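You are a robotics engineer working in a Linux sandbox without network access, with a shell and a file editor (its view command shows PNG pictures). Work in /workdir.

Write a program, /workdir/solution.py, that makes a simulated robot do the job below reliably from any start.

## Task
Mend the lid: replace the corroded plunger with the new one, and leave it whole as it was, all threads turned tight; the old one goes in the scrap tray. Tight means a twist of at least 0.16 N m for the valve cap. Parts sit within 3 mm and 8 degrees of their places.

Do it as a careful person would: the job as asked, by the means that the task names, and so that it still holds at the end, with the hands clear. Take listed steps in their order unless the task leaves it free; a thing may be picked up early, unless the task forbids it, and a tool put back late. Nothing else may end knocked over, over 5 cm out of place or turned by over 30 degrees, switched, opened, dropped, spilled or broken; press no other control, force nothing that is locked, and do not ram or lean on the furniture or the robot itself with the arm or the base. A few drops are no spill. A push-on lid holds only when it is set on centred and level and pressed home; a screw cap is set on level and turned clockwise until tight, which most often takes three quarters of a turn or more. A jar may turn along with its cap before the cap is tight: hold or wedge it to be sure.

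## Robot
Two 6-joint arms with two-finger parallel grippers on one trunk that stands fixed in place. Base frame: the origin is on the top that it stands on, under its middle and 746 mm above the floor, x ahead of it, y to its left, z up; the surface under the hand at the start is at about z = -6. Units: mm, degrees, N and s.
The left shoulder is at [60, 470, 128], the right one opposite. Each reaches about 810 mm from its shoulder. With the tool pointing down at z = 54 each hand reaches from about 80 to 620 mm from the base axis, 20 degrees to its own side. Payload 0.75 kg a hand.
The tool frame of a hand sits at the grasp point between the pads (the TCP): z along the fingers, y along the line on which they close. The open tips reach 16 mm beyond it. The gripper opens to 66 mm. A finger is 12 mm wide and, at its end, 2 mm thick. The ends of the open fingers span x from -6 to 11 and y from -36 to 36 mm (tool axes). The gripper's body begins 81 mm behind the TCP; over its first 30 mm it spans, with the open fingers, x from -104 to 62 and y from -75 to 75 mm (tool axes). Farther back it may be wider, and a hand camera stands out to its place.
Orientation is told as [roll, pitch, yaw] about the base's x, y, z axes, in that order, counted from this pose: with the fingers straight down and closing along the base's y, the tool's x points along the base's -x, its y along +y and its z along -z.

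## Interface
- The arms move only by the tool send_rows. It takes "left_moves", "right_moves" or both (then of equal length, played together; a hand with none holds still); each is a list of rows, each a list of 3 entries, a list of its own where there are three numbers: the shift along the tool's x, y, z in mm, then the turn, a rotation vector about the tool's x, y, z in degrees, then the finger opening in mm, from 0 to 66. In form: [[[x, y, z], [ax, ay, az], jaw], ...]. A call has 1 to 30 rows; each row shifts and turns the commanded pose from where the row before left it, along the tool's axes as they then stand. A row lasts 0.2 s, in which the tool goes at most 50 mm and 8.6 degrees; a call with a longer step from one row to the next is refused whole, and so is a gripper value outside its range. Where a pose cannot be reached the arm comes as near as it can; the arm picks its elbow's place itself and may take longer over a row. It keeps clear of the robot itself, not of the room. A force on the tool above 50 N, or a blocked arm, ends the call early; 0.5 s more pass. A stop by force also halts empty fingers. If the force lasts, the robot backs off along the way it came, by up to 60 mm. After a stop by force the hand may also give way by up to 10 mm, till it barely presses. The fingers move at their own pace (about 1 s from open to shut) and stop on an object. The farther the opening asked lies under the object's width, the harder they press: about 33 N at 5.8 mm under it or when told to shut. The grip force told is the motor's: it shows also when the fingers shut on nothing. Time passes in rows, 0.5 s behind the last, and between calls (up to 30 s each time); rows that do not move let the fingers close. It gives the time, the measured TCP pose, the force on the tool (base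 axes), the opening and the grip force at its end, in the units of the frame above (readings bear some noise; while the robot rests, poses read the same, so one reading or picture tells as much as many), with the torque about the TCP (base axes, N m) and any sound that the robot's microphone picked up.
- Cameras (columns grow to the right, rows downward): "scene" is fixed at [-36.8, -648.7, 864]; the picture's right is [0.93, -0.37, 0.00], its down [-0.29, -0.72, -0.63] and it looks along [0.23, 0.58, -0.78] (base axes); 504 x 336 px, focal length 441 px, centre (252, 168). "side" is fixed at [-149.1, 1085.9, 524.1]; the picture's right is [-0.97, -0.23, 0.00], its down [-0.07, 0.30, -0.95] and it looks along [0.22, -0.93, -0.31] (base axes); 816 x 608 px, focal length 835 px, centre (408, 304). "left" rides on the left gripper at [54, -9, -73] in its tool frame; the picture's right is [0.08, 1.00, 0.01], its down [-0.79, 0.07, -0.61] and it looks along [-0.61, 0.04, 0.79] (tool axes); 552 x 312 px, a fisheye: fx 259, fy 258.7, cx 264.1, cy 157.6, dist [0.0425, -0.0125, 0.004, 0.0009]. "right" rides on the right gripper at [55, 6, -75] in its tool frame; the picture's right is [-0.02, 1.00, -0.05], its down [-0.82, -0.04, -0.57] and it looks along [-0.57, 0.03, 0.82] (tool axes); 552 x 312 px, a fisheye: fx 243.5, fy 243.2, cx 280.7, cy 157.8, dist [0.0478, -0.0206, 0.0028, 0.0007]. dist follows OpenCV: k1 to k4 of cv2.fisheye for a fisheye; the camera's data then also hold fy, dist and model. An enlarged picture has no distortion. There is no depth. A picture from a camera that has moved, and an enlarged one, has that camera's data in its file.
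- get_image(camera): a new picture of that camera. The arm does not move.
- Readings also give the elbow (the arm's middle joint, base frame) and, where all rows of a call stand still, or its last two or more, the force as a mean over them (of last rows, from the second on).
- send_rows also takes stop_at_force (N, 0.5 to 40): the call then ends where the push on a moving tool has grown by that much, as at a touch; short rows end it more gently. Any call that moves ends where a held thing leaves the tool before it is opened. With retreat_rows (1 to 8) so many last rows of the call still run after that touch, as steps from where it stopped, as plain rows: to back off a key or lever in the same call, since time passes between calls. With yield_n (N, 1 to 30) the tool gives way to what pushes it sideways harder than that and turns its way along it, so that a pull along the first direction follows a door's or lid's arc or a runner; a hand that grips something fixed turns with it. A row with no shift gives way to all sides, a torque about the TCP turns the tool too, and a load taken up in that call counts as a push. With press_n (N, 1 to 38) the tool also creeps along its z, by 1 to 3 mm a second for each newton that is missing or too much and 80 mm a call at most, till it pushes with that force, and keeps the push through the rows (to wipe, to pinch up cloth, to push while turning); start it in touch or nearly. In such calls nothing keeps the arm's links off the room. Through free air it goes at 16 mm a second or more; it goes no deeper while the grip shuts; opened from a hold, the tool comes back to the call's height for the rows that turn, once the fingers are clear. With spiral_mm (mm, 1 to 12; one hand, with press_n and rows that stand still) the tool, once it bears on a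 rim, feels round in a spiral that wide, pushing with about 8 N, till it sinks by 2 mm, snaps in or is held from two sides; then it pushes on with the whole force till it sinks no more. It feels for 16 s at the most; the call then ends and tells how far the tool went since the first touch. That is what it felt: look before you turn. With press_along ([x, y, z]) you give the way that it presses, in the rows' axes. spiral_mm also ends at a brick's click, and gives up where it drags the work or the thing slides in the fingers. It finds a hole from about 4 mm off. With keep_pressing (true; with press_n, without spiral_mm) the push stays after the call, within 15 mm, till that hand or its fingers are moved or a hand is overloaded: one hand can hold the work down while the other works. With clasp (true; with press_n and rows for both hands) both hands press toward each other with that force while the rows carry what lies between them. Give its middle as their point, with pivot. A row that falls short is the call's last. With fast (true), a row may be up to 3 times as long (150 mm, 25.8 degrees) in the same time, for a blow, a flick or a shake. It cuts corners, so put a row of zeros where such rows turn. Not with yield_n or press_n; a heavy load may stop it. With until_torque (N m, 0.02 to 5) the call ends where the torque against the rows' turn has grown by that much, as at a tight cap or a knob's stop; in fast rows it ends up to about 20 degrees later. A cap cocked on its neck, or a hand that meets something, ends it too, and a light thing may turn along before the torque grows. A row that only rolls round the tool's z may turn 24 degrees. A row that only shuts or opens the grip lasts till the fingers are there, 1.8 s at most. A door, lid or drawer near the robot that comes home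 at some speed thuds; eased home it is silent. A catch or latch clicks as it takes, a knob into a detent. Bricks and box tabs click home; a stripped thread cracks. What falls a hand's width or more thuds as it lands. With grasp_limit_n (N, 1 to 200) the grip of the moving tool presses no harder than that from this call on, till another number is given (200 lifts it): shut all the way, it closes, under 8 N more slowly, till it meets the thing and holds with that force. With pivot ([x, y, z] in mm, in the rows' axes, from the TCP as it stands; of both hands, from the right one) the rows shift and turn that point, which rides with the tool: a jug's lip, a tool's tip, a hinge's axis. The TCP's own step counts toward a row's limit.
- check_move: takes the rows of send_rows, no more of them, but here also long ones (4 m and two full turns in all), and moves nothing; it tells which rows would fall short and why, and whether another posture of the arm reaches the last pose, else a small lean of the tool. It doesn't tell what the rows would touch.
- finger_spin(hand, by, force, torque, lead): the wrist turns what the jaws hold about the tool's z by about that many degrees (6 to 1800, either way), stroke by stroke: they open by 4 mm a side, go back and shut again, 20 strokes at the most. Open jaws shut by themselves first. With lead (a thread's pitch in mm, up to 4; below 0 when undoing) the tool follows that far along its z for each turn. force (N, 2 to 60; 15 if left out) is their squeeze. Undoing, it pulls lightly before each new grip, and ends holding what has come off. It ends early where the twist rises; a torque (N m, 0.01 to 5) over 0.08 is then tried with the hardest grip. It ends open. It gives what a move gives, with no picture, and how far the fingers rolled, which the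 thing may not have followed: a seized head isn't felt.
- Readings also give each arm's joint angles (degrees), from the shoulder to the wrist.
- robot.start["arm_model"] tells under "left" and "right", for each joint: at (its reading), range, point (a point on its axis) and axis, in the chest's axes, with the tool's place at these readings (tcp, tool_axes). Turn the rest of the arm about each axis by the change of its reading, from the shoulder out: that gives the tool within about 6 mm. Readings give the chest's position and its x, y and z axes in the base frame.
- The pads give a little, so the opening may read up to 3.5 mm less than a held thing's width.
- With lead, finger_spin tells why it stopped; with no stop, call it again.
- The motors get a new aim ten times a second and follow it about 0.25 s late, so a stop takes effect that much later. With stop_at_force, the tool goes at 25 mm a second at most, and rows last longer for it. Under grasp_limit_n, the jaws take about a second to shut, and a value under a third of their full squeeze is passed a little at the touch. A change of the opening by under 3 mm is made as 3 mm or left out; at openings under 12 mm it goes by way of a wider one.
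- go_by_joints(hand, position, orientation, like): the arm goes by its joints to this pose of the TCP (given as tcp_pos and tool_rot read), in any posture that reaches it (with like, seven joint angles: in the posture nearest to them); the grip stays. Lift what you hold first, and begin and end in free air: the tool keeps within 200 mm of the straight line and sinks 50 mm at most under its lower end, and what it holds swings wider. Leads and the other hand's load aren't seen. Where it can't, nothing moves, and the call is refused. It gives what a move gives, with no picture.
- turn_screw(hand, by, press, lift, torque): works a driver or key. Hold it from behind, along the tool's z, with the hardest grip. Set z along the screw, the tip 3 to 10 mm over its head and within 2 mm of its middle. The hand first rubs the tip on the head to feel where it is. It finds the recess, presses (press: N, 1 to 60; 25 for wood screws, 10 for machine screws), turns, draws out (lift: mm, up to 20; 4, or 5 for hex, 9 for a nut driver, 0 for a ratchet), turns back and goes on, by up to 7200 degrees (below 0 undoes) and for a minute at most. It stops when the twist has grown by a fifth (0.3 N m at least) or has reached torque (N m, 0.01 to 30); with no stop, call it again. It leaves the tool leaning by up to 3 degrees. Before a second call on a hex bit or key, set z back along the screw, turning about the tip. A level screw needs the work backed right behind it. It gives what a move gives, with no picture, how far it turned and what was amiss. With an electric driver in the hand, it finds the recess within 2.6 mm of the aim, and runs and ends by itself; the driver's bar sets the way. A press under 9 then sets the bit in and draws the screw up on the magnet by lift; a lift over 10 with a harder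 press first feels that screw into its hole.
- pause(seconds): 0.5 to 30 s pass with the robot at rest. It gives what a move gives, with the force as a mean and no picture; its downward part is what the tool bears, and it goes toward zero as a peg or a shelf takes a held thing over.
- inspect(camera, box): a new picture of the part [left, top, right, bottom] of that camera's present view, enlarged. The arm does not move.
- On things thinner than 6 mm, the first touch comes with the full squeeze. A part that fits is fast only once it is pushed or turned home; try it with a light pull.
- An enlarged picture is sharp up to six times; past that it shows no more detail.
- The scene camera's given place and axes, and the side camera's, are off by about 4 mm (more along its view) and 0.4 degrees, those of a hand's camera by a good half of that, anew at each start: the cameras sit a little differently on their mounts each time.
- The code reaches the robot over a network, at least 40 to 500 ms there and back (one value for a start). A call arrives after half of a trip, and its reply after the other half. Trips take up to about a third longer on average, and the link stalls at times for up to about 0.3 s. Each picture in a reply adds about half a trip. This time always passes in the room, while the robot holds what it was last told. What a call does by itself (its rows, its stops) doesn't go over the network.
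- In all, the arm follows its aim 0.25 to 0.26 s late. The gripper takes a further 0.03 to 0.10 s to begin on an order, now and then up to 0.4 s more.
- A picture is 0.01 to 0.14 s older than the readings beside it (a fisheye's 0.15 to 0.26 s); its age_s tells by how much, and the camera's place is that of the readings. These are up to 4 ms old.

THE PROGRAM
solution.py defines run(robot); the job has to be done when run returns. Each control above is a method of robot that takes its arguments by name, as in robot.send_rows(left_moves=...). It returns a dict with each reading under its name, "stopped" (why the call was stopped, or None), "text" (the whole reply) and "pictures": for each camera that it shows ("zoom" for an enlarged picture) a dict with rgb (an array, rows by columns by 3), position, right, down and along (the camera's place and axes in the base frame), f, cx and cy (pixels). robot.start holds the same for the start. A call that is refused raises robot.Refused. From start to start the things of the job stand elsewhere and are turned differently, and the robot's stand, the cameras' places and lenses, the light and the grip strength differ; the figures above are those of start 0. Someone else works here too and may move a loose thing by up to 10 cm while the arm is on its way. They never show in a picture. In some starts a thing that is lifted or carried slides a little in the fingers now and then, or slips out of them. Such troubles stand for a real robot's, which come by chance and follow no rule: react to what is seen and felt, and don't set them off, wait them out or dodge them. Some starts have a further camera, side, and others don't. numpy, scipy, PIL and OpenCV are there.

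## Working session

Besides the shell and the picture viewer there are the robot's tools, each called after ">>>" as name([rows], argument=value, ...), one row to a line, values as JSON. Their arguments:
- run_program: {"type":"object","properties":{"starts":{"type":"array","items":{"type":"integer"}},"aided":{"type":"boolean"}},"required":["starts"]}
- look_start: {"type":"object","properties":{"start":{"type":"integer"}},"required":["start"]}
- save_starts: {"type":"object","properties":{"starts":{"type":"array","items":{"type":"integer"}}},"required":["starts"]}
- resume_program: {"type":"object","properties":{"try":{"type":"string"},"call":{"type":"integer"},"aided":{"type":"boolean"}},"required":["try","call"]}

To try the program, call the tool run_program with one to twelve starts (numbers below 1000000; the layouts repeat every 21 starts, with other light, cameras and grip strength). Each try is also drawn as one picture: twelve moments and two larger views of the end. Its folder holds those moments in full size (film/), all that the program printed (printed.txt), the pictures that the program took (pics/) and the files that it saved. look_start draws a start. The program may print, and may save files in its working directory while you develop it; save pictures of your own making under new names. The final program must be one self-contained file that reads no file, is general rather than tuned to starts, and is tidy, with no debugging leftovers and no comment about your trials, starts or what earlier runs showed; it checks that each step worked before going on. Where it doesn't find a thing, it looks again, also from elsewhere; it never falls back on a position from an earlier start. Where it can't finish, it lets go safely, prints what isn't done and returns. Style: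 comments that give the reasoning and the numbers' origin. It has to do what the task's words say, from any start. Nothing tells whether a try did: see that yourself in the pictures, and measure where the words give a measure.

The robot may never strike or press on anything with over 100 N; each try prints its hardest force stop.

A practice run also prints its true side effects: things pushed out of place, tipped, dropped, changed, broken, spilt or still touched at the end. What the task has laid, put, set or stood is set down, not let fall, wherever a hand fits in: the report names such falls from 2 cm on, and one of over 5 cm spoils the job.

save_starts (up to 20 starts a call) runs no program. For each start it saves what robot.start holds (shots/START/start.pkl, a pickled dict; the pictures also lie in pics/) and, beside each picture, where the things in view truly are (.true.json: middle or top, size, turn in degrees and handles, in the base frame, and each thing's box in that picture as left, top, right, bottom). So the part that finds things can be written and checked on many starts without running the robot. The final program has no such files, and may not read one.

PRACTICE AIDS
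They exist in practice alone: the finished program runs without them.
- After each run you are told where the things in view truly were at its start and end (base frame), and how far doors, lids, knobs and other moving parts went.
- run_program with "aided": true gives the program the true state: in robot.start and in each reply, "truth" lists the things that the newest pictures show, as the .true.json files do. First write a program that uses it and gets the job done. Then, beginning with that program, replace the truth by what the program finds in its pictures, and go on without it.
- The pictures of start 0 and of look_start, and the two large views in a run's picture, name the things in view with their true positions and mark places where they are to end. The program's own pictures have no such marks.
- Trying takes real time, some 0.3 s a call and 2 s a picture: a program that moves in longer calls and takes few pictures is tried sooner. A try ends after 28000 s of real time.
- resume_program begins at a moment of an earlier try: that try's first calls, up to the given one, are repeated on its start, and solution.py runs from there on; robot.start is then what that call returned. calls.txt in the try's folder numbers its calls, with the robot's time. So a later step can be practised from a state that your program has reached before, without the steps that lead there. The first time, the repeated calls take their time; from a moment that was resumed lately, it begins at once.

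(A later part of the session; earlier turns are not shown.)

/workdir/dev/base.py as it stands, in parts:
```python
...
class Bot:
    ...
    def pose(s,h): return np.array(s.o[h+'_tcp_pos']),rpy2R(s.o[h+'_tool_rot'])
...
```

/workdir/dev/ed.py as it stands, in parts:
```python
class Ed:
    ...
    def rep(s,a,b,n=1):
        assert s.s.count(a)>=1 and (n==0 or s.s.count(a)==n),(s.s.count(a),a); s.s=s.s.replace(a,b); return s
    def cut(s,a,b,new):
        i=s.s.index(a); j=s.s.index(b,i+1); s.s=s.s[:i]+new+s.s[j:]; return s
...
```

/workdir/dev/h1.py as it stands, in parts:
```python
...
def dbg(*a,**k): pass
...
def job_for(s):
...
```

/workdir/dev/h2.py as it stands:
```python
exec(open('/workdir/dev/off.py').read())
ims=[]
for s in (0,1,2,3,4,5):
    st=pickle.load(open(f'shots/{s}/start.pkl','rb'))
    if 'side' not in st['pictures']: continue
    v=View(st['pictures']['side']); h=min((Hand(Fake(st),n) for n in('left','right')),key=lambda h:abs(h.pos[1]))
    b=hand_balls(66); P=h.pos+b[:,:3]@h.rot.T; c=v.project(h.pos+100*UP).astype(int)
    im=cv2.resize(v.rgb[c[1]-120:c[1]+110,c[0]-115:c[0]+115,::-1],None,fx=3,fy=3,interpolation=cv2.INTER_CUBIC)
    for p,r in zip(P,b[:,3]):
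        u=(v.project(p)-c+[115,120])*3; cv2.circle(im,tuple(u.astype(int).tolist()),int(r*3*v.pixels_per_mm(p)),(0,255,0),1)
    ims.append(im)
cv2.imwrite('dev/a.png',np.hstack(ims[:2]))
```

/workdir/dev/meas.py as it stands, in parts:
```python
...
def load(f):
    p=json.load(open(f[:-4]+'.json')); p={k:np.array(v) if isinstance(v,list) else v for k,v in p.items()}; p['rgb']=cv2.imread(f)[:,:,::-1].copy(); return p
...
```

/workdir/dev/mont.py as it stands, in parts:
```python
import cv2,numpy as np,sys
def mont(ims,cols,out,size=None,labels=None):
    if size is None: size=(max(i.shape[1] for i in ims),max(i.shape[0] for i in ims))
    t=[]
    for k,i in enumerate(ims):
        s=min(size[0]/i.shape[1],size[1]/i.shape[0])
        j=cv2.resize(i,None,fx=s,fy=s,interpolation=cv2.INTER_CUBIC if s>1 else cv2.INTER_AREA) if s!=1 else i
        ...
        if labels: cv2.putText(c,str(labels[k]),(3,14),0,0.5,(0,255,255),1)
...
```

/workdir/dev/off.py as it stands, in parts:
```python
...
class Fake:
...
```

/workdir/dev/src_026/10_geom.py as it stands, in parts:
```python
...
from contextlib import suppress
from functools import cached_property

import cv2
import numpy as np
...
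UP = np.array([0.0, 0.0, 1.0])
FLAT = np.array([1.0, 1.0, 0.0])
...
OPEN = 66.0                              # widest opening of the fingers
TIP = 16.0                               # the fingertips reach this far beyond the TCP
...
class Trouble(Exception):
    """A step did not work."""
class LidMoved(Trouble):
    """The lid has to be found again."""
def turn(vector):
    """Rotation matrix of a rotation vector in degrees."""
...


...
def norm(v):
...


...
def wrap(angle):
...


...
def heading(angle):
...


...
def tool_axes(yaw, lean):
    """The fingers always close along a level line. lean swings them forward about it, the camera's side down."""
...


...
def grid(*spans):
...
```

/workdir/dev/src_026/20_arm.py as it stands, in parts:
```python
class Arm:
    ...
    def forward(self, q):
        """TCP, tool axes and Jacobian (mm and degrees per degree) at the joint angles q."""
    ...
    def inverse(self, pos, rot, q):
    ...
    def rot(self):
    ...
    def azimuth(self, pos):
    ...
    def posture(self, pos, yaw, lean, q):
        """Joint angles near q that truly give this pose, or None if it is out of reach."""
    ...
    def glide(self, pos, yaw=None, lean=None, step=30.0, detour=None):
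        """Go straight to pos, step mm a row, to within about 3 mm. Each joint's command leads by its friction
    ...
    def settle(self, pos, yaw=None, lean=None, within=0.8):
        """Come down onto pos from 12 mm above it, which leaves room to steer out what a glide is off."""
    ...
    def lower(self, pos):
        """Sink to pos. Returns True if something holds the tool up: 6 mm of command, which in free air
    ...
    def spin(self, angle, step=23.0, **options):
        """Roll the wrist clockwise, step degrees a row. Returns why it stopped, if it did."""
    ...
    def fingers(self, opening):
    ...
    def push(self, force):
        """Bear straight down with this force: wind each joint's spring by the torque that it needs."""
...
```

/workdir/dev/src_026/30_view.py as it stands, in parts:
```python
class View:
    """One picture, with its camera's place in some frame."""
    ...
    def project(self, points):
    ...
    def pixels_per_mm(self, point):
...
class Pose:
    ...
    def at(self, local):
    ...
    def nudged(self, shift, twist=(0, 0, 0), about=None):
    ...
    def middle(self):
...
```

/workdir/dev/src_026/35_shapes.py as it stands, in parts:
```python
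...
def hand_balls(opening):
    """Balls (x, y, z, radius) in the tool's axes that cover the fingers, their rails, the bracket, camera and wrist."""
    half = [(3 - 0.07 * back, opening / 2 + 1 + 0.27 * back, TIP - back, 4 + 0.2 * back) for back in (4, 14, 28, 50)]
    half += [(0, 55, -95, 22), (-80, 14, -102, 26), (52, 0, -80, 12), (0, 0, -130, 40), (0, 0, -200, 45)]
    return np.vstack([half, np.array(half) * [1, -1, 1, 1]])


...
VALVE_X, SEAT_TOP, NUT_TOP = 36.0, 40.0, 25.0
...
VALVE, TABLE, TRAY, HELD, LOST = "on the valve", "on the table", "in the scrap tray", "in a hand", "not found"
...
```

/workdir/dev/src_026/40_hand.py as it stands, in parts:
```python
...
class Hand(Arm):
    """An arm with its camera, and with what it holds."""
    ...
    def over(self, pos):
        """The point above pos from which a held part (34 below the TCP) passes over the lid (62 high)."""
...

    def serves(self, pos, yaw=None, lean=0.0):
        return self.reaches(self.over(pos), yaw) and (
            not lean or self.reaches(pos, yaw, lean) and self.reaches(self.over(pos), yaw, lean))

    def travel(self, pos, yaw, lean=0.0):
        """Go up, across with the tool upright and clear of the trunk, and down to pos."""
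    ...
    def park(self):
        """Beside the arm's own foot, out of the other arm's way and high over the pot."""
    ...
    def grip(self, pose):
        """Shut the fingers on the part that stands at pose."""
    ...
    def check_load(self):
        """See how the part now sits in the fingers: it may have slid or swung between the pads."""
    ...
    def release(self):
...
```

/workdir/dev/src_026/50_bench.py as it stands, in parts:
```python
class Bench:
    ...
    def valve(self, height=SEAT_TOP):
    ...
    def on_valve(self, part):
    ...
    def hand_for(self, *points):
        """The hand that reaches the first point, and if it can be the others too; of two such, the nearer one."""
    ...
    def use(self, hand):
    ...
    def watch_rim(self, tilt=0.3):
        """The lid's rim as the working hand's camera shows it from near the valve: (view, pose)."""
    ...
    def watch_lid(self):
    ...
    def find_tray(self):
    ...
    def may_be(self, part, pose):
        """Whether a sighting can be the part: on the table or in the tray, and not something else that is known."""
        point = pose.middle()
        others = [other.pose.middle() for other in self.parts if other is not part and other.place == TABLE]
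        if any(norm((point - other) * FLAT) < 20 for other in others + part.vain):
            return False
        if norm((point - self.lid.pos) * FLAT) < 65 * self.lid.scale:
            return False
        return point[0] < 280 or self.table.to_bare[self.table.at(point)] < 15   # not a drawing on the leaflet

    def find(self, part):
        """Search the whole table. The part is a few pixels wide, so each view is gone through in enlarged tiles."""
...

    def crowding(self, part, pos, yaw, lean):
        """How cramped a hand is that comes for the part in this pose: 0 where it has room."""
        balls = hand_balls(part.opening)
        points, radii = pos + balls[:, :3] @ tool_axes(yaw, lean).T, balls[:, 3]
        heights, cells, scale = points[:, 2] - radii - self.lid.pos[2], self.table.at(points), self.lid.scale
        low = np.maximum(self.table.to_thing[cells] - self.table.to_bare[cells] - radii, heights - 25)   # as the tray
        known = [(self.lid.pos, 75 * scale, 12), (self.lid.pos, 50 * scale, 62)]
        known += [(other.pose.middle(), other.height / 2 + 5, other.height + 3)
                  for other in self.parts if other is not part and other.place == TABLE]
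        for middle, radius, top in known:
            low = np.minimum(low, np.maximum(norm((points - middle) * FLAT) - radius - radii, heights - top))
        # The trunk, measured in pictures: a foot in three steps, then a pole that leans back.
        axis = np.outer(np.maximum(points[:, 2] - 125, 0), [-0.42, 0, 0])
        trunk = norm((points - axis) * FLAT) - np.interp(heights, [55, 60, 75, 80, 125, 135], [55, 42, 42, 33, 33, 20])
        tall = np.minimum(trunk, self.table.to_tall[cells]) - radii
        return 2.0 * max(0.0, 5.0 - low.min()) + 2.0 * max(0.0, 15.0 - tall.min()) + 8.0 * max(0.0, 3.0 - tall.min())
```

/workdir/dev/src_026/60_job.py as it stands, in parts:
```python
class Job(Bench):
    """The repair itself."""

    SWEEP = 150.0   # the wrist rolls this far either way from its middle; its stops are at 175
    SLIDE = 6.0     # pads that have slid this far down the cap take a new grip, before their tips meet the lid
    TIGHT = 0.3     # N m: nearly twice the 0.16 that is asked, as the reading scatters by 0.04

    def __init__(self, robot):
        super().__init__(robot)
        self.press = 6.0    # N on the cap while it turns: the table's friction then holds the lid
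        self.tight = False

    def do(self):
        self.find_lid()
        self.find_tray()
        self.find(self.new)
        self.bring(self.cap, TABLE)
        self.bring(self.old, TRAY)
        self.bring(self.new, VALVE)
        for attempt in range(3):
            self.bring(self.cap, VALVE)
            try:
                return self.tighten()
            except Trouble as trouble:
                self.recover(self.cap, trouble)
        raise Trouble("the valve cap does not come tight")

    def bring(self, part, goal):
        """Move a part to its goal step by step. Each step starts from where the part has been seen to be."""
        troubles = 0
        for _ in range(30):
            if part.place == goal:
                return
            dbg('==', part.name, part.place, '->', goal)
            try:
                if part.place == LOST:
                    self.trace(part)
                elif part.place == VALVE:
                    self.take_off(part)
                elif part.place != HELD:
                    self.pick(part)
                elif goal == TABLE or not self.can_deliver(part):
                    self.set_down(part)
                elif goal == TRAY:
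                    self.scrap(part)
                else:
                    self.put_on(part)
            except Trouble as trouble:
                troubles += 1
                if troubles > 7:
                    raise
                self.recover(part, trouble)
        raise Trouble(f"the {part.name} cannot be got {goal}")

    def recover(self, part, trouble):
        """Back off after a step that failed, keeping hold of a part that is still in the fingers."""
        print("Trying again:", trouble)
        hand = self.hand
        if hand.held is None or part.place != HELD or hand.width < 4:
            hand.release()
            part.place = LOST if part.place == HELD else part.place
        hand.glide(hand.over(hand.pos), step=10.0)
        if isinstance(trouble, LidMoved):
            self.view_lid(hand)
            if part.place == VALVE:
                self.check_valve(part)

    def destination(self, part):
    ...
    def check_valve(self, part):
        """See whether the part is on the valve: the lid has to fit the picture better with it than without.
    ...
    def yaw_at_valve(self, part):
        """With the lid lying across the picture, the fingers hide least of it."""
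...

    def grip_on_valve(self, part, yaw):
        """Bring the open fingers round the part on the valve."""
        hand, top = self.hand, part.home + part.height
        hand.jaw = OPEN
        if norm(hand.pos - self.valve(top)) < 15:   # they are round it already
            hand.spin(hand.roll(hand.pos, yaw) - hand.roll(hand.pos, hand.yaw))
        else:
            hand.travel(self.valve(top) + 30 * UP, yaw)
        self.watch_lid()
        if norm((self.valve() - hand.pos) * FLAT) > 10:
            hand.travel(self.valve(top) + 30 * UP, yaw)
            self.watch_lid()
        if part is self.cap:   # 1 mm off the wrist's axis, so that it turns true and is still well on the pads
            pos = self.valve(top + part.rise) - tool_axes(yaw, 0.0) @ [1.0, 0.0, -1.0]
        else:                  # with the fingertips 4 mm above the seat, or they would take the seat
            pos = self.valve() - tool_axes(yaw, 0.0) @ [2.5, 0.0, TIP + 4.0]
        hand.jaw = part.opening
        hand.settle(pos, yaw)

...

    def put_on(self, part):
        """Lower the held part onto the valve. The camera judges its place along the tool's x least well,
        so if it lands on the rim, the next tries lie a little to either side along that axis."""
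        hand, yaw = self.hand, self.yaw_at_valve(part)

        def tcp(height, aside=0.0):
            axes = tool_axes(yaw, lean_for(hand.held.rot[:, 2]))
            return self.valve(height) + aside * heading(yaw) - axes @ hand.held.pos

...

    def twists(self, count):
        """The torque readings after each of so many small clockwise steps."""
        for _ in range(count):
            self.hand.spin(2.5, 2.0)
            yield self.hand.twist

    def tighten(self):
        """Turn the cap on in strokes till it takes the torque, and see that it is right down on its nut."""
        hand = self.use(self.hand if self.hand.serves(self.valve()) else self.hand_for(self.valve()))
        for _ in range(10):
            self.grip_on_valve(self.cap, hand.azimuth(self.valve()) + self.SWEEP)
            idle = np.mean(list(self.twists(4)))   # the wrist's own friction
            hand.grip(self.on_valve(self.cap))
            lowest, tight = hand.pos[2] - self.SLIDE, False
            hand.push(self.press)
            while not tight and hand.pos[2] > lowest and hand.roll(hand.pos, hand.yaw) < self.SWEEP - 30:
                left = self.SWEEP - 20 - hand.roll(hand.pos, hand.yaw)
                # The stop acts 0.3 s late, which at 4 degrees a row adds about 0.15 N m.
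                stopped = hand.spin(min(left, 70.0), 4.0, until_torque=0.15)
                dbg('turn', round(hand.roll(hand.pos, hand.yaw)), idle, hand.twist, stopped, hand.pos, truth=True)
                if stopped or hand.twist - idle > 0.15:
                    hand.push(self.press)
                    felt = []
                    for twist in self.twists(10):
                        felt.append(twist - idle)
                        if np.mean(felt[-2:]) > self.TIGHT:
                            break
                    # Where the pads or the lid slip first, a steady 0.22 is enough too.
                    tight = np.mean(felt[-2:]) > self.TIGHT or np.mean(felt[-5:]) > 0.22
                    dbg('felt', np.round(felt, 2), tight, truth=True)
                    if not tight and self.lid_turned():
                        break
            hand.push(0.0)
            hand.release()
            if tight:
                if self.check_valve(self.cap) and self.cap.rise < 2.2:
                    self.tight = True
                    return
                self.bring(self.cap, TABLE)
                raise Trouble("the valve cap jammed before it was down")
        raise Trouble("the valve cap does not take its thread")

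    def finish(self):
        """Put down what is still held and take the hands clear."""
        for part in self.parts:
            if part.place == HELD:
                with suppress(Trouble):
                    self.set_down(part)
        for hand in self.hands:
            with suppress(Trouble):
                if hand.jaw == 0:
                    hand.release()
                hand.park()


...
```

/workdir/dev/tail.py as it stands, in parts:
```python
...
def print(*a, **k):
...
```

View /workdir/dev/a.png

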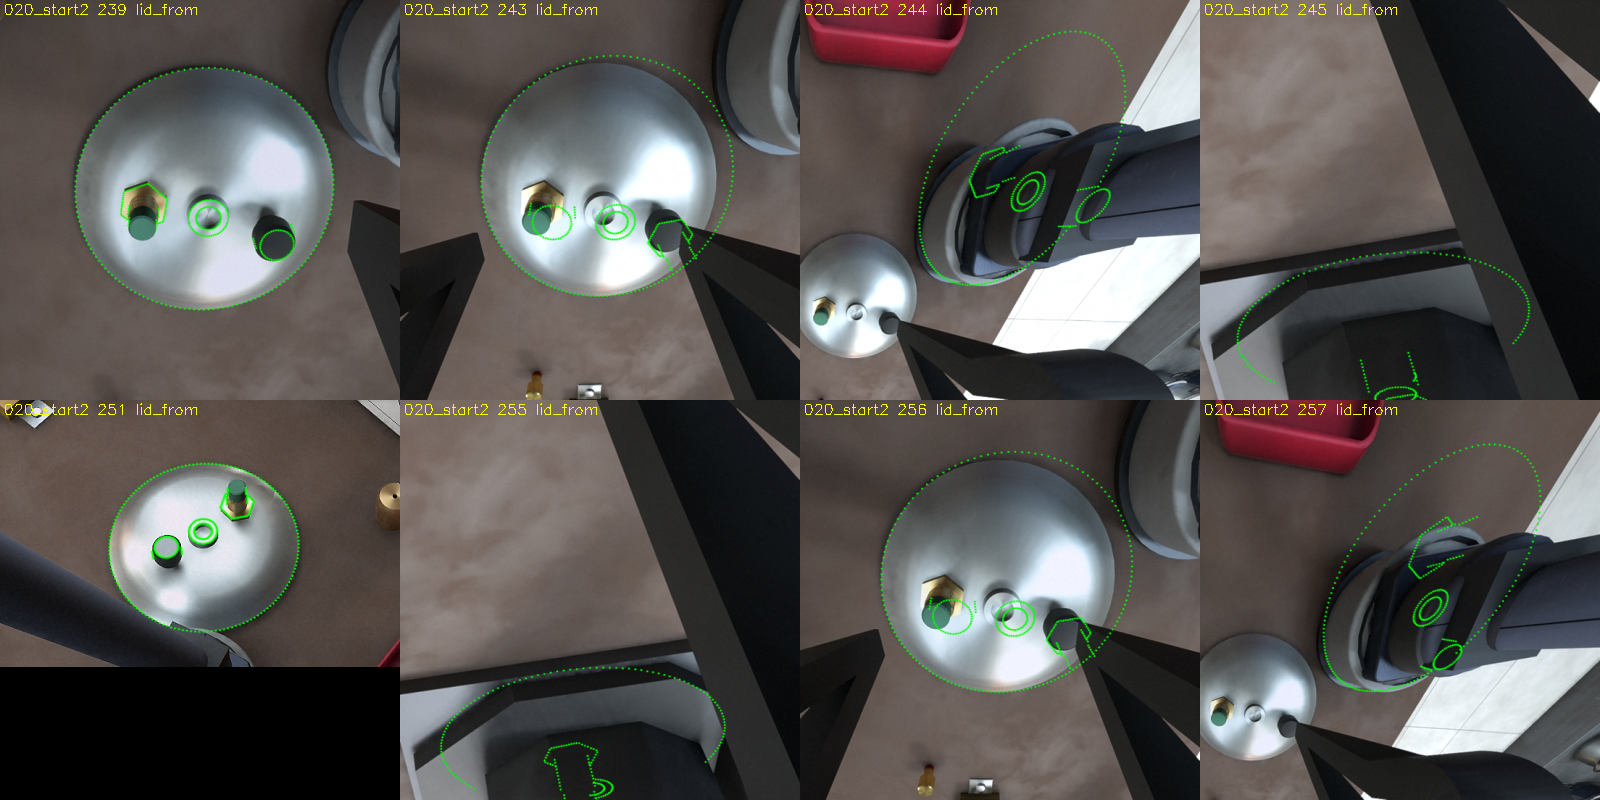

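```bash
cd /workdir && sed -i 's/im=cv2.resize(v.rgb\[c\[1\]-120:c\[1\]+110,c\[0\]-115:c\[0\]+115,::-1\]/im=cv2.resize(np.pad(v.rgb,((200,200),(200,200),(0,0)))[c[1]+80:c[1]+310,c[0]+85:c[0]+315,::-1]/' dev/h2.py && python dev/h2.py
```

```text
(no output)
```

View /workdir/dev/a.png

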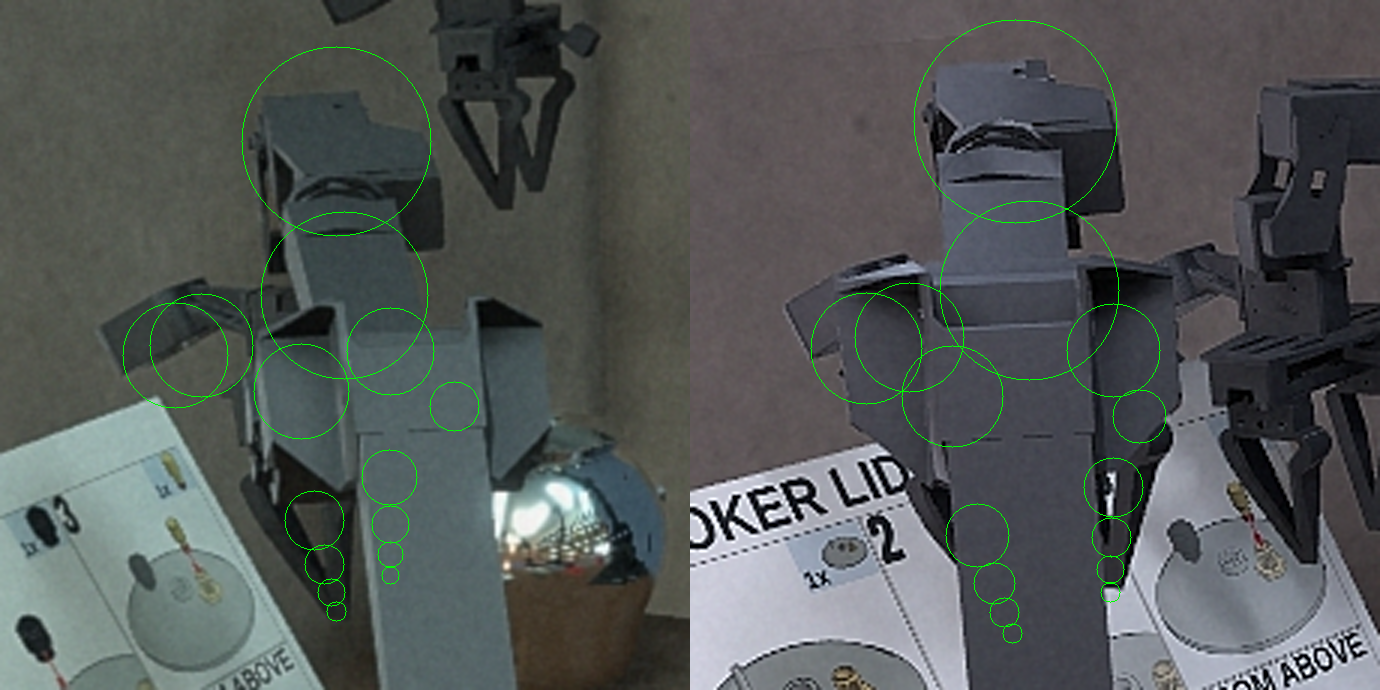

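```bash
cd /workdir && cat > dev/h2.py <<'E'
exec(open('/workdir/dev/off.py').read())
ims=[]
for s in range(19):
  st=pickle.load(open(f'shots/{s}/start.pkl','rb'))
  for cam in ('side','scene'):
    if cam not in st['pictures']: continue
    v=View(st['pictures'][cam])
    h=Hand(Fake(st),'right' if cam=='side' else 'left')
    b=hand_balls(66); P=h.pos+b[:,:3]@h.rot.T; c=v.project(h.pos+100*UP).astype(int)
    if not (70<c[1]<v.size[1]-70 and 70<c[0]<v.size[0]-70): continue
    im=cv2.resize(np.pad(v.rgb,((200,200),(200,200),(0,0)))[c[1]+125:c[1]+275,c[0]+125:c[0]+275,::-1],None,fx=3,fy=3,interpolation=cv2.INTER_CUBIC)
    im=(255*(im/255.)**0.6).astype(np.uint8)
    for p,r in zip(P,b[:,3]):
        u=(v.project(p)-c+[75,75])*3; cv2.circle(im,tuple(u.astype(int).tolist()),int(r*3*v.pixels_per_mm(p)),(0,255,0),1)
    ims.append((cam,im))
a=[i for c,i in ims if c=='side'][:3]+[i for c,i in ims if c=='scene'][:6]
cv2.imwrite('dev/a.png',np.vstack([np.hstack(a[:3]),np.hstack(a[3:6])]))
E
python dev/h2.py
```

```text
(no output)
```

View /workdir/dev/a.png

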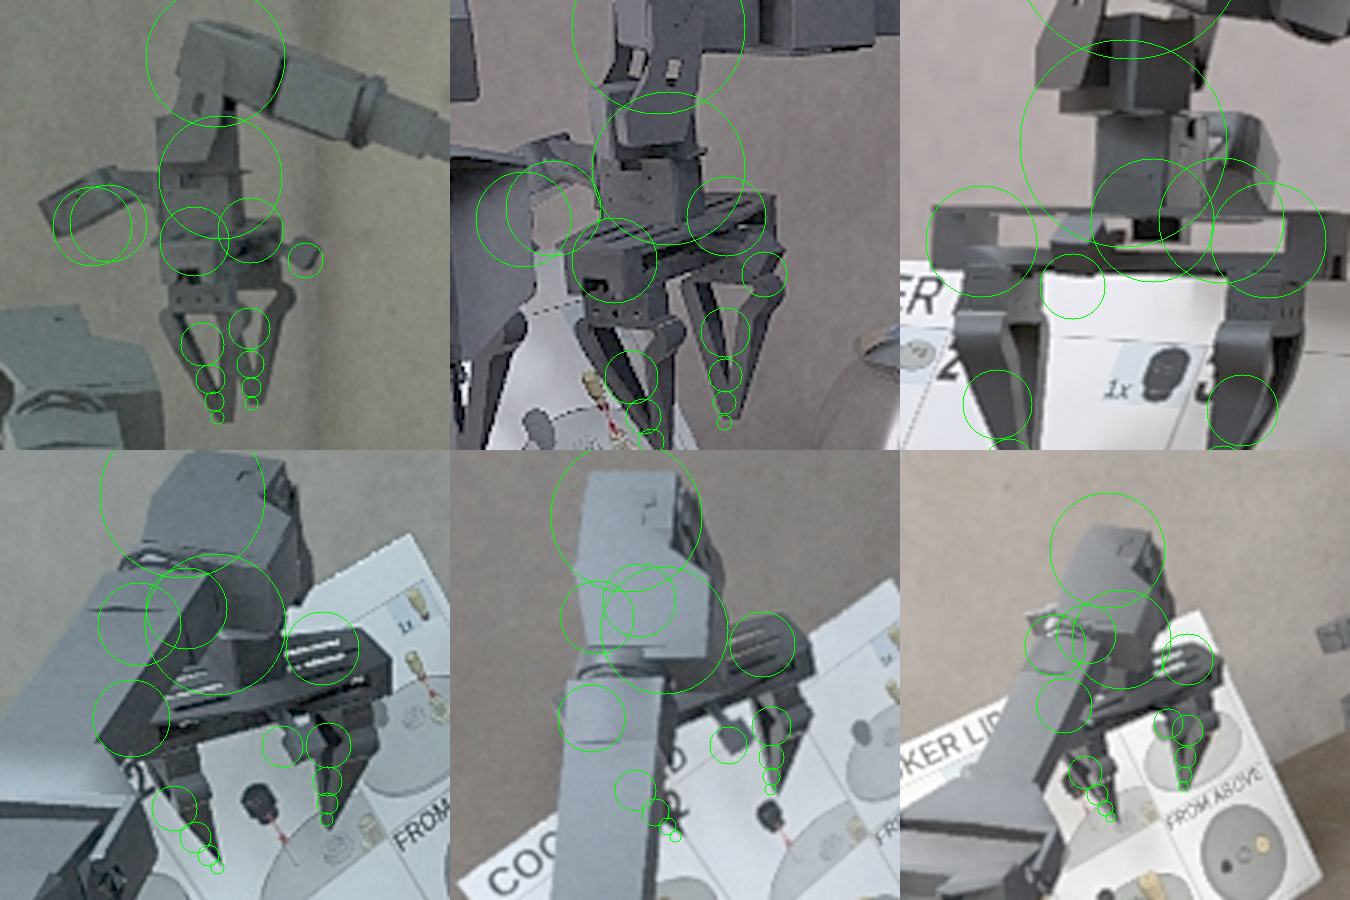

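```bash
cd /workdir && cat > /tmp/e.py <<'E'
exec(open('/workdir/dev/ed.py').read())
with Ed('35_shapes.py') as e:
    e.rep("for back in (4, 14, 28, 50)]","for back in (4, 14, 28, 50, 75)]")
with Ed('20_arm.py') as e:
    e.rep('''            return False
        q = self.posture(pos, yaw, lean, np.array(''','''            return False
        if wrist[1] * self.sign > -60 and wrist[0] < 70:   # the trunk would be in the forearm's way
            return False
        q = self.posture(pos, yaw, lean, np.array(''')
with Ed('40_hand.py') as e:
    e.rep('''    def serves(self''','''    def before(self, pos, back=120.0):
        """A point over the way from the shoulder to pos."""
        return self.over(pos - back * heading(self.azimuth(pos)))

    def serves(self''')
with Ed('50_bench.py') as e:
    e.cut('''    def crowding(self''','''        for middle, radius, top in known:''','''    def crowding(self, part, pos, yaw, lean):
        """How cramped a hand is that comes in this pose for the part, or (None) to hold the lid: 0 where it has room."""
        balls = hand_balls(part.opening if part else 0.0)
        points, radii = pos + balls[:, :3] @ tool_axes(yaw, lean).T, balls[:, 3]
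        heights, cells, scale = points[:, 2] - radii - self.lid.pos[2], self.table.at(points), self.lid.scale
        low = np.maximum(self.table.to_thing[cells] - self.table.to_bare[cells] - radii, heights - 25)   # as the tray
        if part:
            known = [(self.lid.pos, 75 * scale, 12), (self.lid.pos, 50 * scale, 62)]
        else:   # only the vent weight, which sits loose, has to be kept clear of
            known = [(self.lid.at([-VALVE_X, 0, 0]), 20 * scale, 52)]
            low[norm((points - self.lid.pos) * FLAT) < 90 * scale] = np.inf
        known += [(other.pose.middle(), other.height / 2 + 5, other.height + 3)
                  for other in self.parts if other is not part and other.place == TABLE]
''')
E
cat dev/ed.py; python /tmp/e.py; sed -n '/def crowding/,$p' src/50_bench.py
```

```text
class Ed:
    def __init__(s,f): s.f='/workdir/src/'+f; s.s=open(s.f).read()
    def rep(s,a,b,n=1):
        assert s.s.count(a)>=1 and (n==0 or s.s.count(a)==n),(s.s.count(a),a); s.s=s.s.replace(a,b); return s
    def cut(s,a,b,new):
        i=s.s.index(a); j=s.s.index(b,i+1); s.s=s.s[:i]+new+s.s[j:]; return s
    def __enter__(s): return s
    def __exit__(s,t,*a):
        if t is None: open(s.f,'w').write(s.s)
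    def crowding(self, part, pos, yaw, lean):
        """How cramped a hand is that comes in this pose for the part, or (None) to hold the lid: 0 where it has room."""
        balls = hand_balls(part.opening if part else 0.0)
        points, radii = pos + balls[:, :3] @ tool_axes(yaw, lean).T, balls[:, 3]
        heights, cells, scale = points[:, 2] - radii - self.lid.pos[2], self.table.at(points), self.lid.scale
        low = np.maximum(self.table.to_thing[cells] - self.table.to_bare[cells] - radii, heights - 25)   # as the tray
        if part:
            known = [(self.lid.pos, 75 * scale, 12), (self.lid.pos, 50 * scale, 62)]
        else:   # only the vent weight, which sits loose, has to be kept clear of
            known = [(self.lid.at([-VALVE_X, 0, 0]), 20 * scale, 52)]
            low[norm((points - self.lid.pos) * FLAT) < 90 * scale] = np.inf
        known += [(other.pose.middle(), other.height / 2 + 5, other.height + 3)
                  for other in self.parts if other is not part and other.place == TABLE]
        for middle, radius, top in known:
            low = np.minimum(low, np.maximum(norm((points - middle) * FLAT) - radius - radii, heights - top))
        # The trunk, measured in pictures: a foot in three steps, then a pole that leans back.
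        axis = np.outer(np.maximum(points[:, 2] - 125, 0), [-0.42, 0, 0])
        trunk = norm((points - axis) * FLAT) - np.interp(heights, [55, 60, 75, 80, 125, 135], [55, 42, 42, 33, 33, 20])
        tall = np.minimum(trunk, self.table.to_tall[cells]) - radii
        return 2.0 * max(0.0, 5.0 - low.min()) + 2.0 * max(0.0, 15.0 - tall.min()) + 8.0 * max(0.0, 3.0 - tall.min())
```

```bash
cd /workdir && cat > /tmp/e.py <<'E'
exec(open('/workdir/dev/ed.py').read())
with Ed('20_arm.py') as e:
    e.rep("wrist[1] * self.sign > -60 and wrist[0] < 70","wrist[1] * self.sign > 0 and wrist[0] < 50")
with Ed('10_geom.py') as e:
    e.rep("from functools import cached_property\n","from functools import cached_property\nfrom itertools import product\n")
with Ed('60_job.py') as e:
    e.cut('''    SWEEP = 150.0''','''    def do(self)''','''    LEAN = -35.0    # of the hand that holds the lid: its camera is uppermost, its bracket 35 over the table
    TIGHT = 0.3     # N m: nearly twice the 0.16 that is asked, as the reading scatters by 0.04

    def __init__(self, robot):
        super().__init__(robot)
        self.holding = False    # whether one hand is pressing on the lid
        self.tight = False

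''')
    e.rep('''        hand.glide(hand.over(hand.pos), step=10.0)
        if isinstance''','''        hand.glide(hand.over(hand.pos), step=10.0)
        self.leave_lid()
        if isinstance''')
    e.cut('''    def grip_on_valve(''','''    def put_on(''','''    def reach_round(self, part, yaw):
        """Bring the open fingers round the part on the valve."""
        hand, top = self.hand, part.home + part.height
        if norm(hand.pos - self.valve(top)) < 15:   # they are round it already
            hand.jaw = part.opening
            hand.spin(hand.roll(hand.pos, yaw) - hand.roll(hand.pos, hand.yaw))
        else:
            hand.jaw = OPEN
            hand.travel(self.valve(top) + 30 * UP, yaw)
        self.watch_lid()
        if norm((self.valve() - hand.pos) * FLAT) > 20 and self.holding:
            raise LidMoved("the lid has moved under the hand that holds it")
        if norm((self.valve() - hand.pos) * FLAT) > 10:
            hand.travel(self.valve(top) + 30 * UP, yaw)
            self.watch_lid()
        if part is self.cap:   # 1 mm off the wrist's axis, so that it turns true and is still well on the pads
            pos = self.valve(top + part.rise) - tool_axes(yaw, 0.0) @ [1.0, 0.0, -1.0]
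        else:                  # with the fingertips 4 mm above the seat, or they would take the seat
            pos = self.valve() - tool_axes(yaw, 0.0) @ [2.5, 0.0, TIP + 4.0]
        hand.jaw = part.opening
        dbg('round', (pos - hand.pos) @ hand.rot)
        if norm((pos - hand.pos) * [1.0, 1.0, 0.7]) > 2.8:
            hand.settle(pos, yaw, within=1.5 if part is self.cap else 0.8)

    def lifts_free(self):
        """Lift what the fingers hold on the valve by 9 mm and see that the lid stays down; if not, put it back."""
        hand, pos, before = self.hand, self.hand.pos, self.valve()
        hand.glide(pos + 9 * UP, step=2.0)
        with suppress(LidMoved):
            came = self.watch_rim(tilt=2.0)[1].at([VALVE_X, 0, SEAT_TOP]) - before
            dbg('lift', hand.pos - pos, came, truth=True)
            if (hand.pos - pos)[2] > max(2 * came[2], 3.0):
                return True
        hand.lower(pos + UP)
        hand.release()
        return False

    def take_off(self, part):
        if part is self.cap:
            self.unscrew()
        else:
            self.use(self.hand_for(self.valve(), self.destination(part)))
            self.reach_round(part, self.yaw_at_valve(part))
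            self.hand.grip(self.on_valve(part))
            if not self.lifts_free():
                raise Trouble(f"the lid comes up with the {part.name}")
        part.place, part.pose = HELD, None
        self.hand.glide(self.hand.pos + (part.mouth - part.home + 2) * UP, step=3.0)
        self.hand.check_load()
        self.leave_lid()

    def press_point(self, angle, yaw):
        """The TCP for the shut fingertips to touch the dome at this angle from the valve, where it is still flat."""
        return self.lid.at(52 * heading(angle) + 15.5 * UP) - TIP * tool_axes(yaw, self.LEAN)[:, 2]

    def plan_hold(self, least):
        """How one hand can hold the lid while the other's wrist has at least so many degrees to roll, with
        15 mm between the grippers: (turner, its range of roll, holder, its angle on the lid, its yaw), or None."""
        cap, rolls, ways = self.valve(self.cap.home + self.cap.height), np.arange(-150.0, 151.0, 10.0), []
        shut, opened = hand_balls(0.0), hand_balls(OPEN)
        for turner, holder in (self.hands, self.hands[::-1]):
            if not turner.serves(cap):
                continue
            balls = np.array([opened[:, :3] @ tool_axes(turner.azimuth(cap) - roll, 0.0).T for roll in rolls])
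            swept = np.array([stop + balls for stop in (cap, turner.over(cap), turner.before(cap, 50.0))])
            for angle, roll in product((80, 100, 120, 135, 225, 240, 260, 280), range(90, 271, 10)):
                yaw = holder.azimuth(self.lid.pos) - roll
                pos = self.press_point(angle, yaw)
                gaps = norm(swept[..., None, :] - pos - shut[:, :3] @ tool_axes(yaw, self.LEAN).T) - shut[:, 3]
                free = (gaps.min(3) - opened[:, 3]).min((0, 2)) > 15
                for first, last in rolls[np.flatnonzero(np.diff(np.r_[0, free, 0])).reshape(-1, 2) - [0, 1]]:
                    cramp = self.crowding(None, pos, yaw, self.LEAN)
                    if last - first >= least and cramp < 15:
                        ways.append((last - first - 5 * cramp + abs(wrap(angle)), pos,
                                     (turner, (first, last), holder, angle, yaw)))
        for _, pos, plan in sorted(ways, key=lambda way: -way[0]):
            if plan[2].serves(pos, plan[4], self.LEAN):
                return plan
        return None

    def better_place(self):
        """The shortest shift over bare table that brings the lid to where both hands can work on it."""
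        lid = self.lid
        disc = grid((90, 6), (90, 6), (0, 1))
        disc = disc[norm(disc) < 75 * lid.scale + 8]
        try:
            for far, way in product(range(20, 161, 20), (0, 30, -30, 60, -60, 90, -90)):
                towards = heading(way - 90.0 * np.sign(lid.pos[1]))
                shift = (far + 10) * towards   # with something to spare
                ground = lid.pos + (disc + shift)[norm(disc + shift) > 75 * lid.scale + 25]
                things = [part.pose.middle() for part in self.parts if part.place == TABLE]
                if (self.table.to_bare[self.table.at(ground)] < 8).all() and all(
                        norm(thing - lid.pos - shift) > 75 * lid.scale + 20 for thing in things):
                    self.lid = lid.nudged(far * towards)
                    if self.plan_hold(70.0):
                        return shift
        finally:
            self.lid = lid
        raise Trouble("there is no room for both hands at the lid")

    def slide_lid(self, shift):
        """Draw the lid over the table by the valve cap."""
        hand = self.use(self.hand_for(self.valve(), self.valve() + shift))
        dbg('slide', shift)
        self.reach_round(self.cap, self.yaw_at_valve(self.cap))
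        hand.grip(self.on_valve(self.cap))
        begin = hand.pos
        hand.glide(begin + shift, step=3.0)
        self.lid = self.lid.nudged((hand.pos - begin) * FLAT)
        hand.release()
        hand.glide(hand.pos + 30 * UP, step=6.0)
        self.watch_lid()

    def hold_lid(self):
        """Press the lid onto the table with one hand, since it would turn with the cap long before that is tight.
        The other hand is then the one at work; returns the range in which its wrist may roll."""
        for hand in self.hands:
            if not hand.trued:
                self.use(hand)
        plan = self.plan_hold(40.0)
        if plan is None:
            self.slide_lid(self.better_place())
            plan = self.plan_hold(40.0)
        if plan is None:
            raise Trouble("there is no room for both hands at the lid")
        turner, rolls, holder, angle, yaw = plan
        dbg('hold', turner.hand, rolls, angle, yaw)
        self.use(holder).jaw = OPEN
        holder.travel(self.press_point(angle, yaw) + 45 * UP, yaw, self.LEAN)
        upright = self.lid   # leaning, a wrist sags otherwise, so what it sees then is right for itself alone
        self.watch_lid()
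        pos, self.lid = self.press_point(angle, yaw), upright
        if norm(pos - self.press_point(angle, yaw)) > 25:
            raise LidMoved("the lid is not where it was")
        holder.fingers(0.0)
        holder.settle(pos + 5 * UP, within=2.5)
        if not holder.lower(pos - 10 * UP):
            raise LidMoved("the fingers do not meet the lid")
        holder.push(10.0)    # the cap's torque drags at the fingertips with 4 N
        dbg('holding', holder.pos - pos, holder.force, truth=True)
        self.hand, self.holding = turner, True
        return rolls

    def leave_lid(self):
        """End the hold. The turning hand goes first: beside it the other has no room to straighten up."""
        if self.holding:
            hand, self.holding = self.hand, False
            hand.travel(hand.before(hand.pos), hand.yaw)
            hand.park()
            self.use(hand)

    def grip_cap(self, roll):
        """Grip the cap for the next stroke. The wrist takes its roll before it comes near the other hand."""
        hand, yaw = self.hand, self.hand.azimuth(self.valve()) - roll
        if norm((hand.pos - self.valve()) * FLAT) > 50:
            hand.travel(hand.before(self.valve()), yaw)
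        self.reach_round(self.cap, yaw)
        hand.grip(self.on_valve(self.cap))

    def unscrew(self):
        """Turn the cap off in strokes. Its thread has a good two and a half turns."""
        first, last = self.hold_lid()
        for turned in np.arange(last - first, 1900.0, last - first):
            self.grip_cap(last)
            self.hand.spin(-15.0, 4.0)
            dbg('break', self.hand.twist, self.hand.force)
            self.hand.spin(first - last + 15.0, 12.0)
            dbg('stroke', turned, self.hand.twist, self.hand.width, truth=True)
            if turned < 1020.0:
                self.hand.release()
            elif self.lifts_free():
                return
        raise Trouble("the valve cap does not come off")

''')
    e.cut('''    def twists(''','''    def finish(''','''    def twists(self, count):
        """The torque readings after each of so many small clockwise steps."""
        for _ in range(count):
            self.hand.spin(2.5, 2.0)
            yield self.hand.twist

    def takes_torque(self, idle):
        """Turn on gently, by 40 degrees at most. Where the pads slip first, a steady 0.21 N m is enough too."""
        felt = [0.0]
        for twist in self.twists(16):
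            felt.append(twist - idle)
            if np.mean(felt[-2:]) > self.TIGHT:
                break
        dbg('felt', idle, [round(float(f), 2) for f in felt], truth=True)
        return np.mean(felt[-2:]) > self.TIGHT or np.mean(felt[-8:]) > 0.21

    def tighten(self):
        """Turn the cap on in strokes till it takes the torque, and see that it is right down on its nut."""
        first, last = self.hold_lid()
        hand, seated, tight = self.hand, False, False
        idle = np.mean(list(self.twists(9))[1:])   # the wrist's own friction
        for _ in range(int(1500 / (last - first)) + 3):   # it may take a whole turn to find its thread
            self.grip_cap(first)
            if seated:
                tight, seated = self.takes_torque(idle), False
            else:
                hand.push(3.0)
                # The stop acts 0.3 s late, which at 4 degrees a row adds about 0.15 N m.
                seated = hand.spin(last - first, 4.0, until_torque=0.15) or hand.twist - idle > 0.13
                dbg('turn', round(hand.roll(hand.pos, hand.yaw)), hand.twist - idle, seated, hand.force, truth=True)
                hand.push(0.0)
            hand.release()
            if tight:
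                break
        else:
            raise Trouble("the valve cap does not take its thread")
        hand.glide(hand.pos + 25 * UP, step=5.0)
        self.leave_lid()
        if not self.check_valve(self.cap) or self.cap.rise > 2.2:
            self.bring(self.cap, TABLE)
            raise Trouble("the valve cap jammed before it was down")
        self.tight = True

''')
    e.rep('''        """Put down what is still held and take the hands clear."""
''','''        """Put down what is still held and take the hands clear."""
        with suppress(Trouble):
            if self.holding and self.cap.place != HELD:
                self.hand.release()
            self.leave_lid()
''')
    e.cut('''        self.find_tray()
        self.find(self.new)''','''    def bring(''','''        self.find_tray()
        self.find(self.new)
        self.use(self.hand_for(self.valve()))
        place = self.lid.pos
        self.bring(self.cap, TABLE)
        self.bring(self.old, TRAY)
        self.bring(self.new, VALVE)
        for _ in range(4):
            if not self.tight:
                self.bring(self.cap, VALVE)
                try:
                    self.tighten()
                except Trouble as trouble:
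                    self.recover(self.cap, trouble)
        if not self.tight:
            raise Trouble("the valve cap does not come tight")
        if norm((place - self.lid.pos) * FLAT) > 30:
            self.slide_lid((place - self.lid.pos) * FLAT)

''')
E
python /tmp/e.py && dev/build.sh && cat > dev/h3.py <<'E'
__name__='x'
exec(open('/workdir/dev/h1.py').read())
for s in range(19):
    j,T=job_for(s); L=T['aluminium cooker lid']; t=time.time()
    p=j.plan_hold(40); sh=None
    if p is None:
        try: sh=j.better_place(); j.lid=j.lid.nudged(sh); p=j.plan_hold(40)
        except Trouble as e: sh=e
    print(s,L['centre'][:2],L['yaw'],sh,p and (p[0].hand,np.array(p[1]),p[3],round(p[2].roll(j.lid.pos,p[4]))),round(time.time()-t,1))
E
python dev/h3.py
```

```text
1663 solution.py
0 [164.0, -56.0] -86.0 None ('right', array([-150., -110.]), 135, -150) 0.3
1 [200.0, 57.0] -121.0 None ('right', array([110., 150.]), 225, -150) 0.3
2 [190.0, 63.0] -97.0 None ('right', array([ 70., 150.]), 225, 120) 0.3
3 [145.0, -26.0] -73.0 None ('right', array([-150., -110.]), 120, -140) 0.3
4 [165.0, -47.0] -127.0 None ('right', array([-150.,  -70.]), 135, -120) 0.3
5 [185.0, -20.0] -52.0 None ('right', array([ 70., 150.]), 135, -150) 0.4
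6 [172.0, 63.0] -80.0 None ('right', array([ 60., 150.]), 225, 120) 0.3
7 [164.0, 31.0] -114.0 None ('right', array([ 90., 150.]), 225, 120) 0.3
8 [257.0, -102.0] -96.0 None ('right', array([ 60., 150.]), 225, 120) 0.2
9 [132.0, 182.0] -69.0 [  0. -70.  -0.] ('right', array([ 40., 150.]), 225, 100) 3.0
10 [199.0, -66.0] -132.0 None ('right', array([110., 150.]), 225, 150) 0.2
11 [213.0, 19.0] -136.0 None ('left', array([ 30., 150.]), 135, 110) 0.3
12 [125.0, -152.0] -85.0 [ 75.  129.9   0. ] ('right', array([ 60., 150.]), 225, 150) 7.1
13 [179.0, 93.0] -38.0 None ('right', array([ 20., 150.]), 225, 120) 0.3
14 [164.0, 88.0] -169.0 None ('right', array([-150.,   10.]), 225, -120) 0.3
15 [214.0, -45.0] -93.0 None ('right', array([ 50., 150.]), 225, 150) 0.2
16 [199.0, 105.0] -121.0 None ('right', array([100., 150.]), 225, 130) 0.3
17 [209.0, 17.0] -38.0 None ('right', array([ 20., 150.]), 225, 150) 0.3
18 [145.0, 98.0] -104.0 None ('right', array([ 90., 150.]), 225, 140) 0.3
```

```bash
cd /workdir && cat > dev/h4.py <<'E'
__name__='x'
exec(open('/workdir/dev/h1.py').read())
def hb(opening):
    half = [(3 - 0.07 * back, opening / 2 + 1 + 0.27 * back, TIP - back, 4 + 0.2 * back) for back in (4, 14, 28, 50, 75)]
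    half += [(0, 55, -95, 22), (-80, 14, -102, 26), (52, 0, -80, 12), (0, 0, -125, 32),(0,0,-165,32), (0, 0, -205, 38)]
    return np.vstack([half, np.array(half) * [1, -1, 1, 1]])
def plan(j,confs,margin=15,R=52,ups=(0,50),offs=range(-90,91,10),op=56):
    lid=j.lid; cap=j.valve(58); rolls=np.arange(-150,151,10.); shut,op=hb(0),hb(op); ways=[]
    for W,H in (j.hands,j.hands[::-1]):
        if not W.serves(cap): continue
        b=np.array([op[:,:3]@tool_axes(W.azimuth(cap)-r,0).T for r in rolls]); sw=np.array([cap+u*UP+b for u in ups])
        for a,(tilt,tw),off in itertools.product((80,100,120,135,225,240,260,280),confs,offs):
            ax=tool_axes(H.azimuth(lid.pos)-off,tilt)@turn(tw*UP); pos=lid.at(R*heading(a)+15*UP)-TIP*ax[:,2]
            wr=pos-200*ax[:,2]
            if norm(wr-H.shoulder)>590 or (wr[1]*H.sign>0 and wr[0]<50): continue
            pts=pos+shut[:,:3]@ax.T
            g=((norm(sw[...,None,:]-pts)-shut[:,3]).min(3)-op[:,3]).min((0,2))>margin
            e=np.flatnonzero(np.diff(np.r_[0,g,0])).reshape(-1,2)
            if not len(e): continue
            radii=shut[:,3]; heights=pts[:,2]-radii
            axis = np.outer(np.maximum(pts[:, 2] - 125, 0), [-0.42, 0, 0])
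            trunk = norm((pts - axis) * FLAT) - np.interp(heights, [55, 60, 75, 80, 125, 135], [55, 42, 42, 33, 33, 20])
            if (np.minimum(trunk, j.table.to_tall[j.table.at(pts)]) - radii).min()<12: continue
            if np.maximum(norm((pts-lid.at([-36,0,0]))*FLAT)-20-radii,heights-52).min()<3: continue
            lo,hi=max(e,key=lambda x:x[1]-x[0]); arc=(rolls[lo],rolls[hi-1])
            ways.append((arc[1]-arc[0],W,H,a,tilt,tw,off,pos,ax,(heights[5:11].min()-lid.pos[2],heights[16:].min()-lid.pos[2])))
    for sc,W,H,a,tilt,tw,off,pos,ax,low in sorted(ways,key=lambda w:-w[0]):
        wr=pos-200*ax[:,2]
        for q6 in (-120,0,120):
            q=H.inverse(pos,ax,[H.sign*H.azimuth(wr),20,90,0,70,q6])
            if norm(H.forward(q)[0]-pos)<1 and abs(q[3])<100 and 25<q[4]<120 and abs(q[5])<165:
                return f"{W.hand[0]}{sc:4.0f} a{a} tw{tw} o{off} z{min(low):.0f}".ljust(28)
    return '-'.ljust(28)
for s in range(19):
    j,T=job_for(s); L=T['aluminium cooker lid']
    print(f'{s:2}',plan(j,[(35,180)]),plan(j,[(35,180)],ups=(0,22)),plan(j,[(45,90),(45,-90)]),plan(j,[(40,135),(40,-135)]),plan(j,[(40,180)],R=56,margin=12))
E
python dev/h4.py
```

```text
 0 r  50 a135 tw180 o60 z39     r  50 a135 tw180 o60 z39     r 120 a120 tw90 o40 z32      r 140 a135 tw-135 o30 z36    r 130 a120 tw180 o30 z27    
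 1 r  40 a225 tw180 o-40 z39    r  40 a225 tw180 o-40 z39    r 110 a225 tw90 o30 z32      r 140 a225 tw135 o30 z36     r 140 a240 tw180 o-30 z27   
 2 r 130 a135 tw180 o30 z40     r 130 a135 tw180 o30 z40     r 160 a225 tw90 o-40 z33     r 300 a135 tw-135 o30 z37    r 180 a260 tw180 o-40 z28   
 3 r  40 a120 tw180 o30 z39     r  40 a120 tw180 o30 z39     r 110 a135 tw90 o30 z31      r 140 a135 tw135 o30 z36     r 120 a120 tw180 o30 z27    
 4 r  90 a135 tw180 o60 z39     r  90 a135 tw180 o60 z39     r 150 a135 tw90 o50 z32      r 140 a135 tw135 o60 z36     r 170 a120 tw180 o50 z27    
 5 r 140 a135 tw180 o30 z41     r 140 a135 tw180 o30 z41     r 160 a135 tw90 o-30 z34     r 300 a120 tw135 o30 z38     r 300 a135 tw180 o30 z29    
 6 r 160 a225 tw180 o-40 z40    r 160 a225 tw180 o-40 z40    r 170 a225 tw90 o-40 z33     r 300 a135 tw135 o40 z37     r 190 a260 tw180 o-30 z28   
 7 r 130 a225 tw180 o-30 z41    r 130 a225 tw180 o-30 z41    r 150 a260 tw-90 o-30 z33    r 300 a225 tw135 o30 z37     l 210 a120 tw180 o-60 z29   
 8 r 170 a225 tw180 o-20 z40    r 170 a225 tw180 o-20 z40    r 180 a240 tw90 o-50 z33     r 300 a120 tw-135 o40 z37    r 190 a240 tw180 o-80 z28   
 9 -                            -                            -                            -                            -                           
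10 r  40 a225 tw180 o-40 z39    r  40 a225 tw180 o-40 z39    r 120 a225 tw90 o70 z32      r 140 a225 tw135 o30 z36     r 140 a240 tw180 o-30 z27   
11 l  80 a135 tw180 o-60 z40    l  80 a135 tw180 o-60 z40    r 120 a225 tw90 o40 z33      r 300 a225 tw135 o50 z37     l 200 a135 tw180 o-60 z28   
12 r  50 a120 tw180 o10 z39     r  50 a120 tw180 o10 z39     r 130 a120 tw-90 o40 z32     r 300 a135 tw135 o50 z36     r 150 a100 tw180 o50 z28    
13 r 140 a225 tw180 o-50 z40    r 140 a225 tw180 o-50 z40    r 210 a225 tw-90 o-70 z33    r 300 a135 tw-135 o-30 z37   r 210 a225 tw180 o-40 z28   
14 l 170 a135 tw180 o-30 z41    l 170 a135 tw180 o-30 z41    r 160 a225 tw90 o50 z34      r 300 a225 tw-135 o20 z38    r 300 a225 tw180 o30 z29    
15 r 160 a225 tw180 o-30 z41    r 160 a225 tw180 o-30 z41    r 170 a225 tw-90 o-40 z34    r 300 a225 tw135 o30 z38     r 300 a225 tw180 o-30 z29   
16 r 120 a225 tw180 o30 z40     r 120 a225 tw180 o30 z40     r 130 a225 tw90 o-30 z33     r 300 a225 tw135 o30 z37     r 150 a240 tw180 o-50 z28   
17 r  80 a135 tw180 o30 z39     r  80 a135 tw180 o30 z39     r 200 a225 tw-90 o-40 z32    r 200 a135 tw-135 o-40 z36   r 170 a135 tw180 o-40 z28   
18 r  60 a225 tw180 o-40 z39    r  60 a225 tw180 o-40 z39    r 140 a225 tw90 o-40 z32     r 170 a225 tw-135 o-30 z36   r 160 a240 tw180 o-60 z27   
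```

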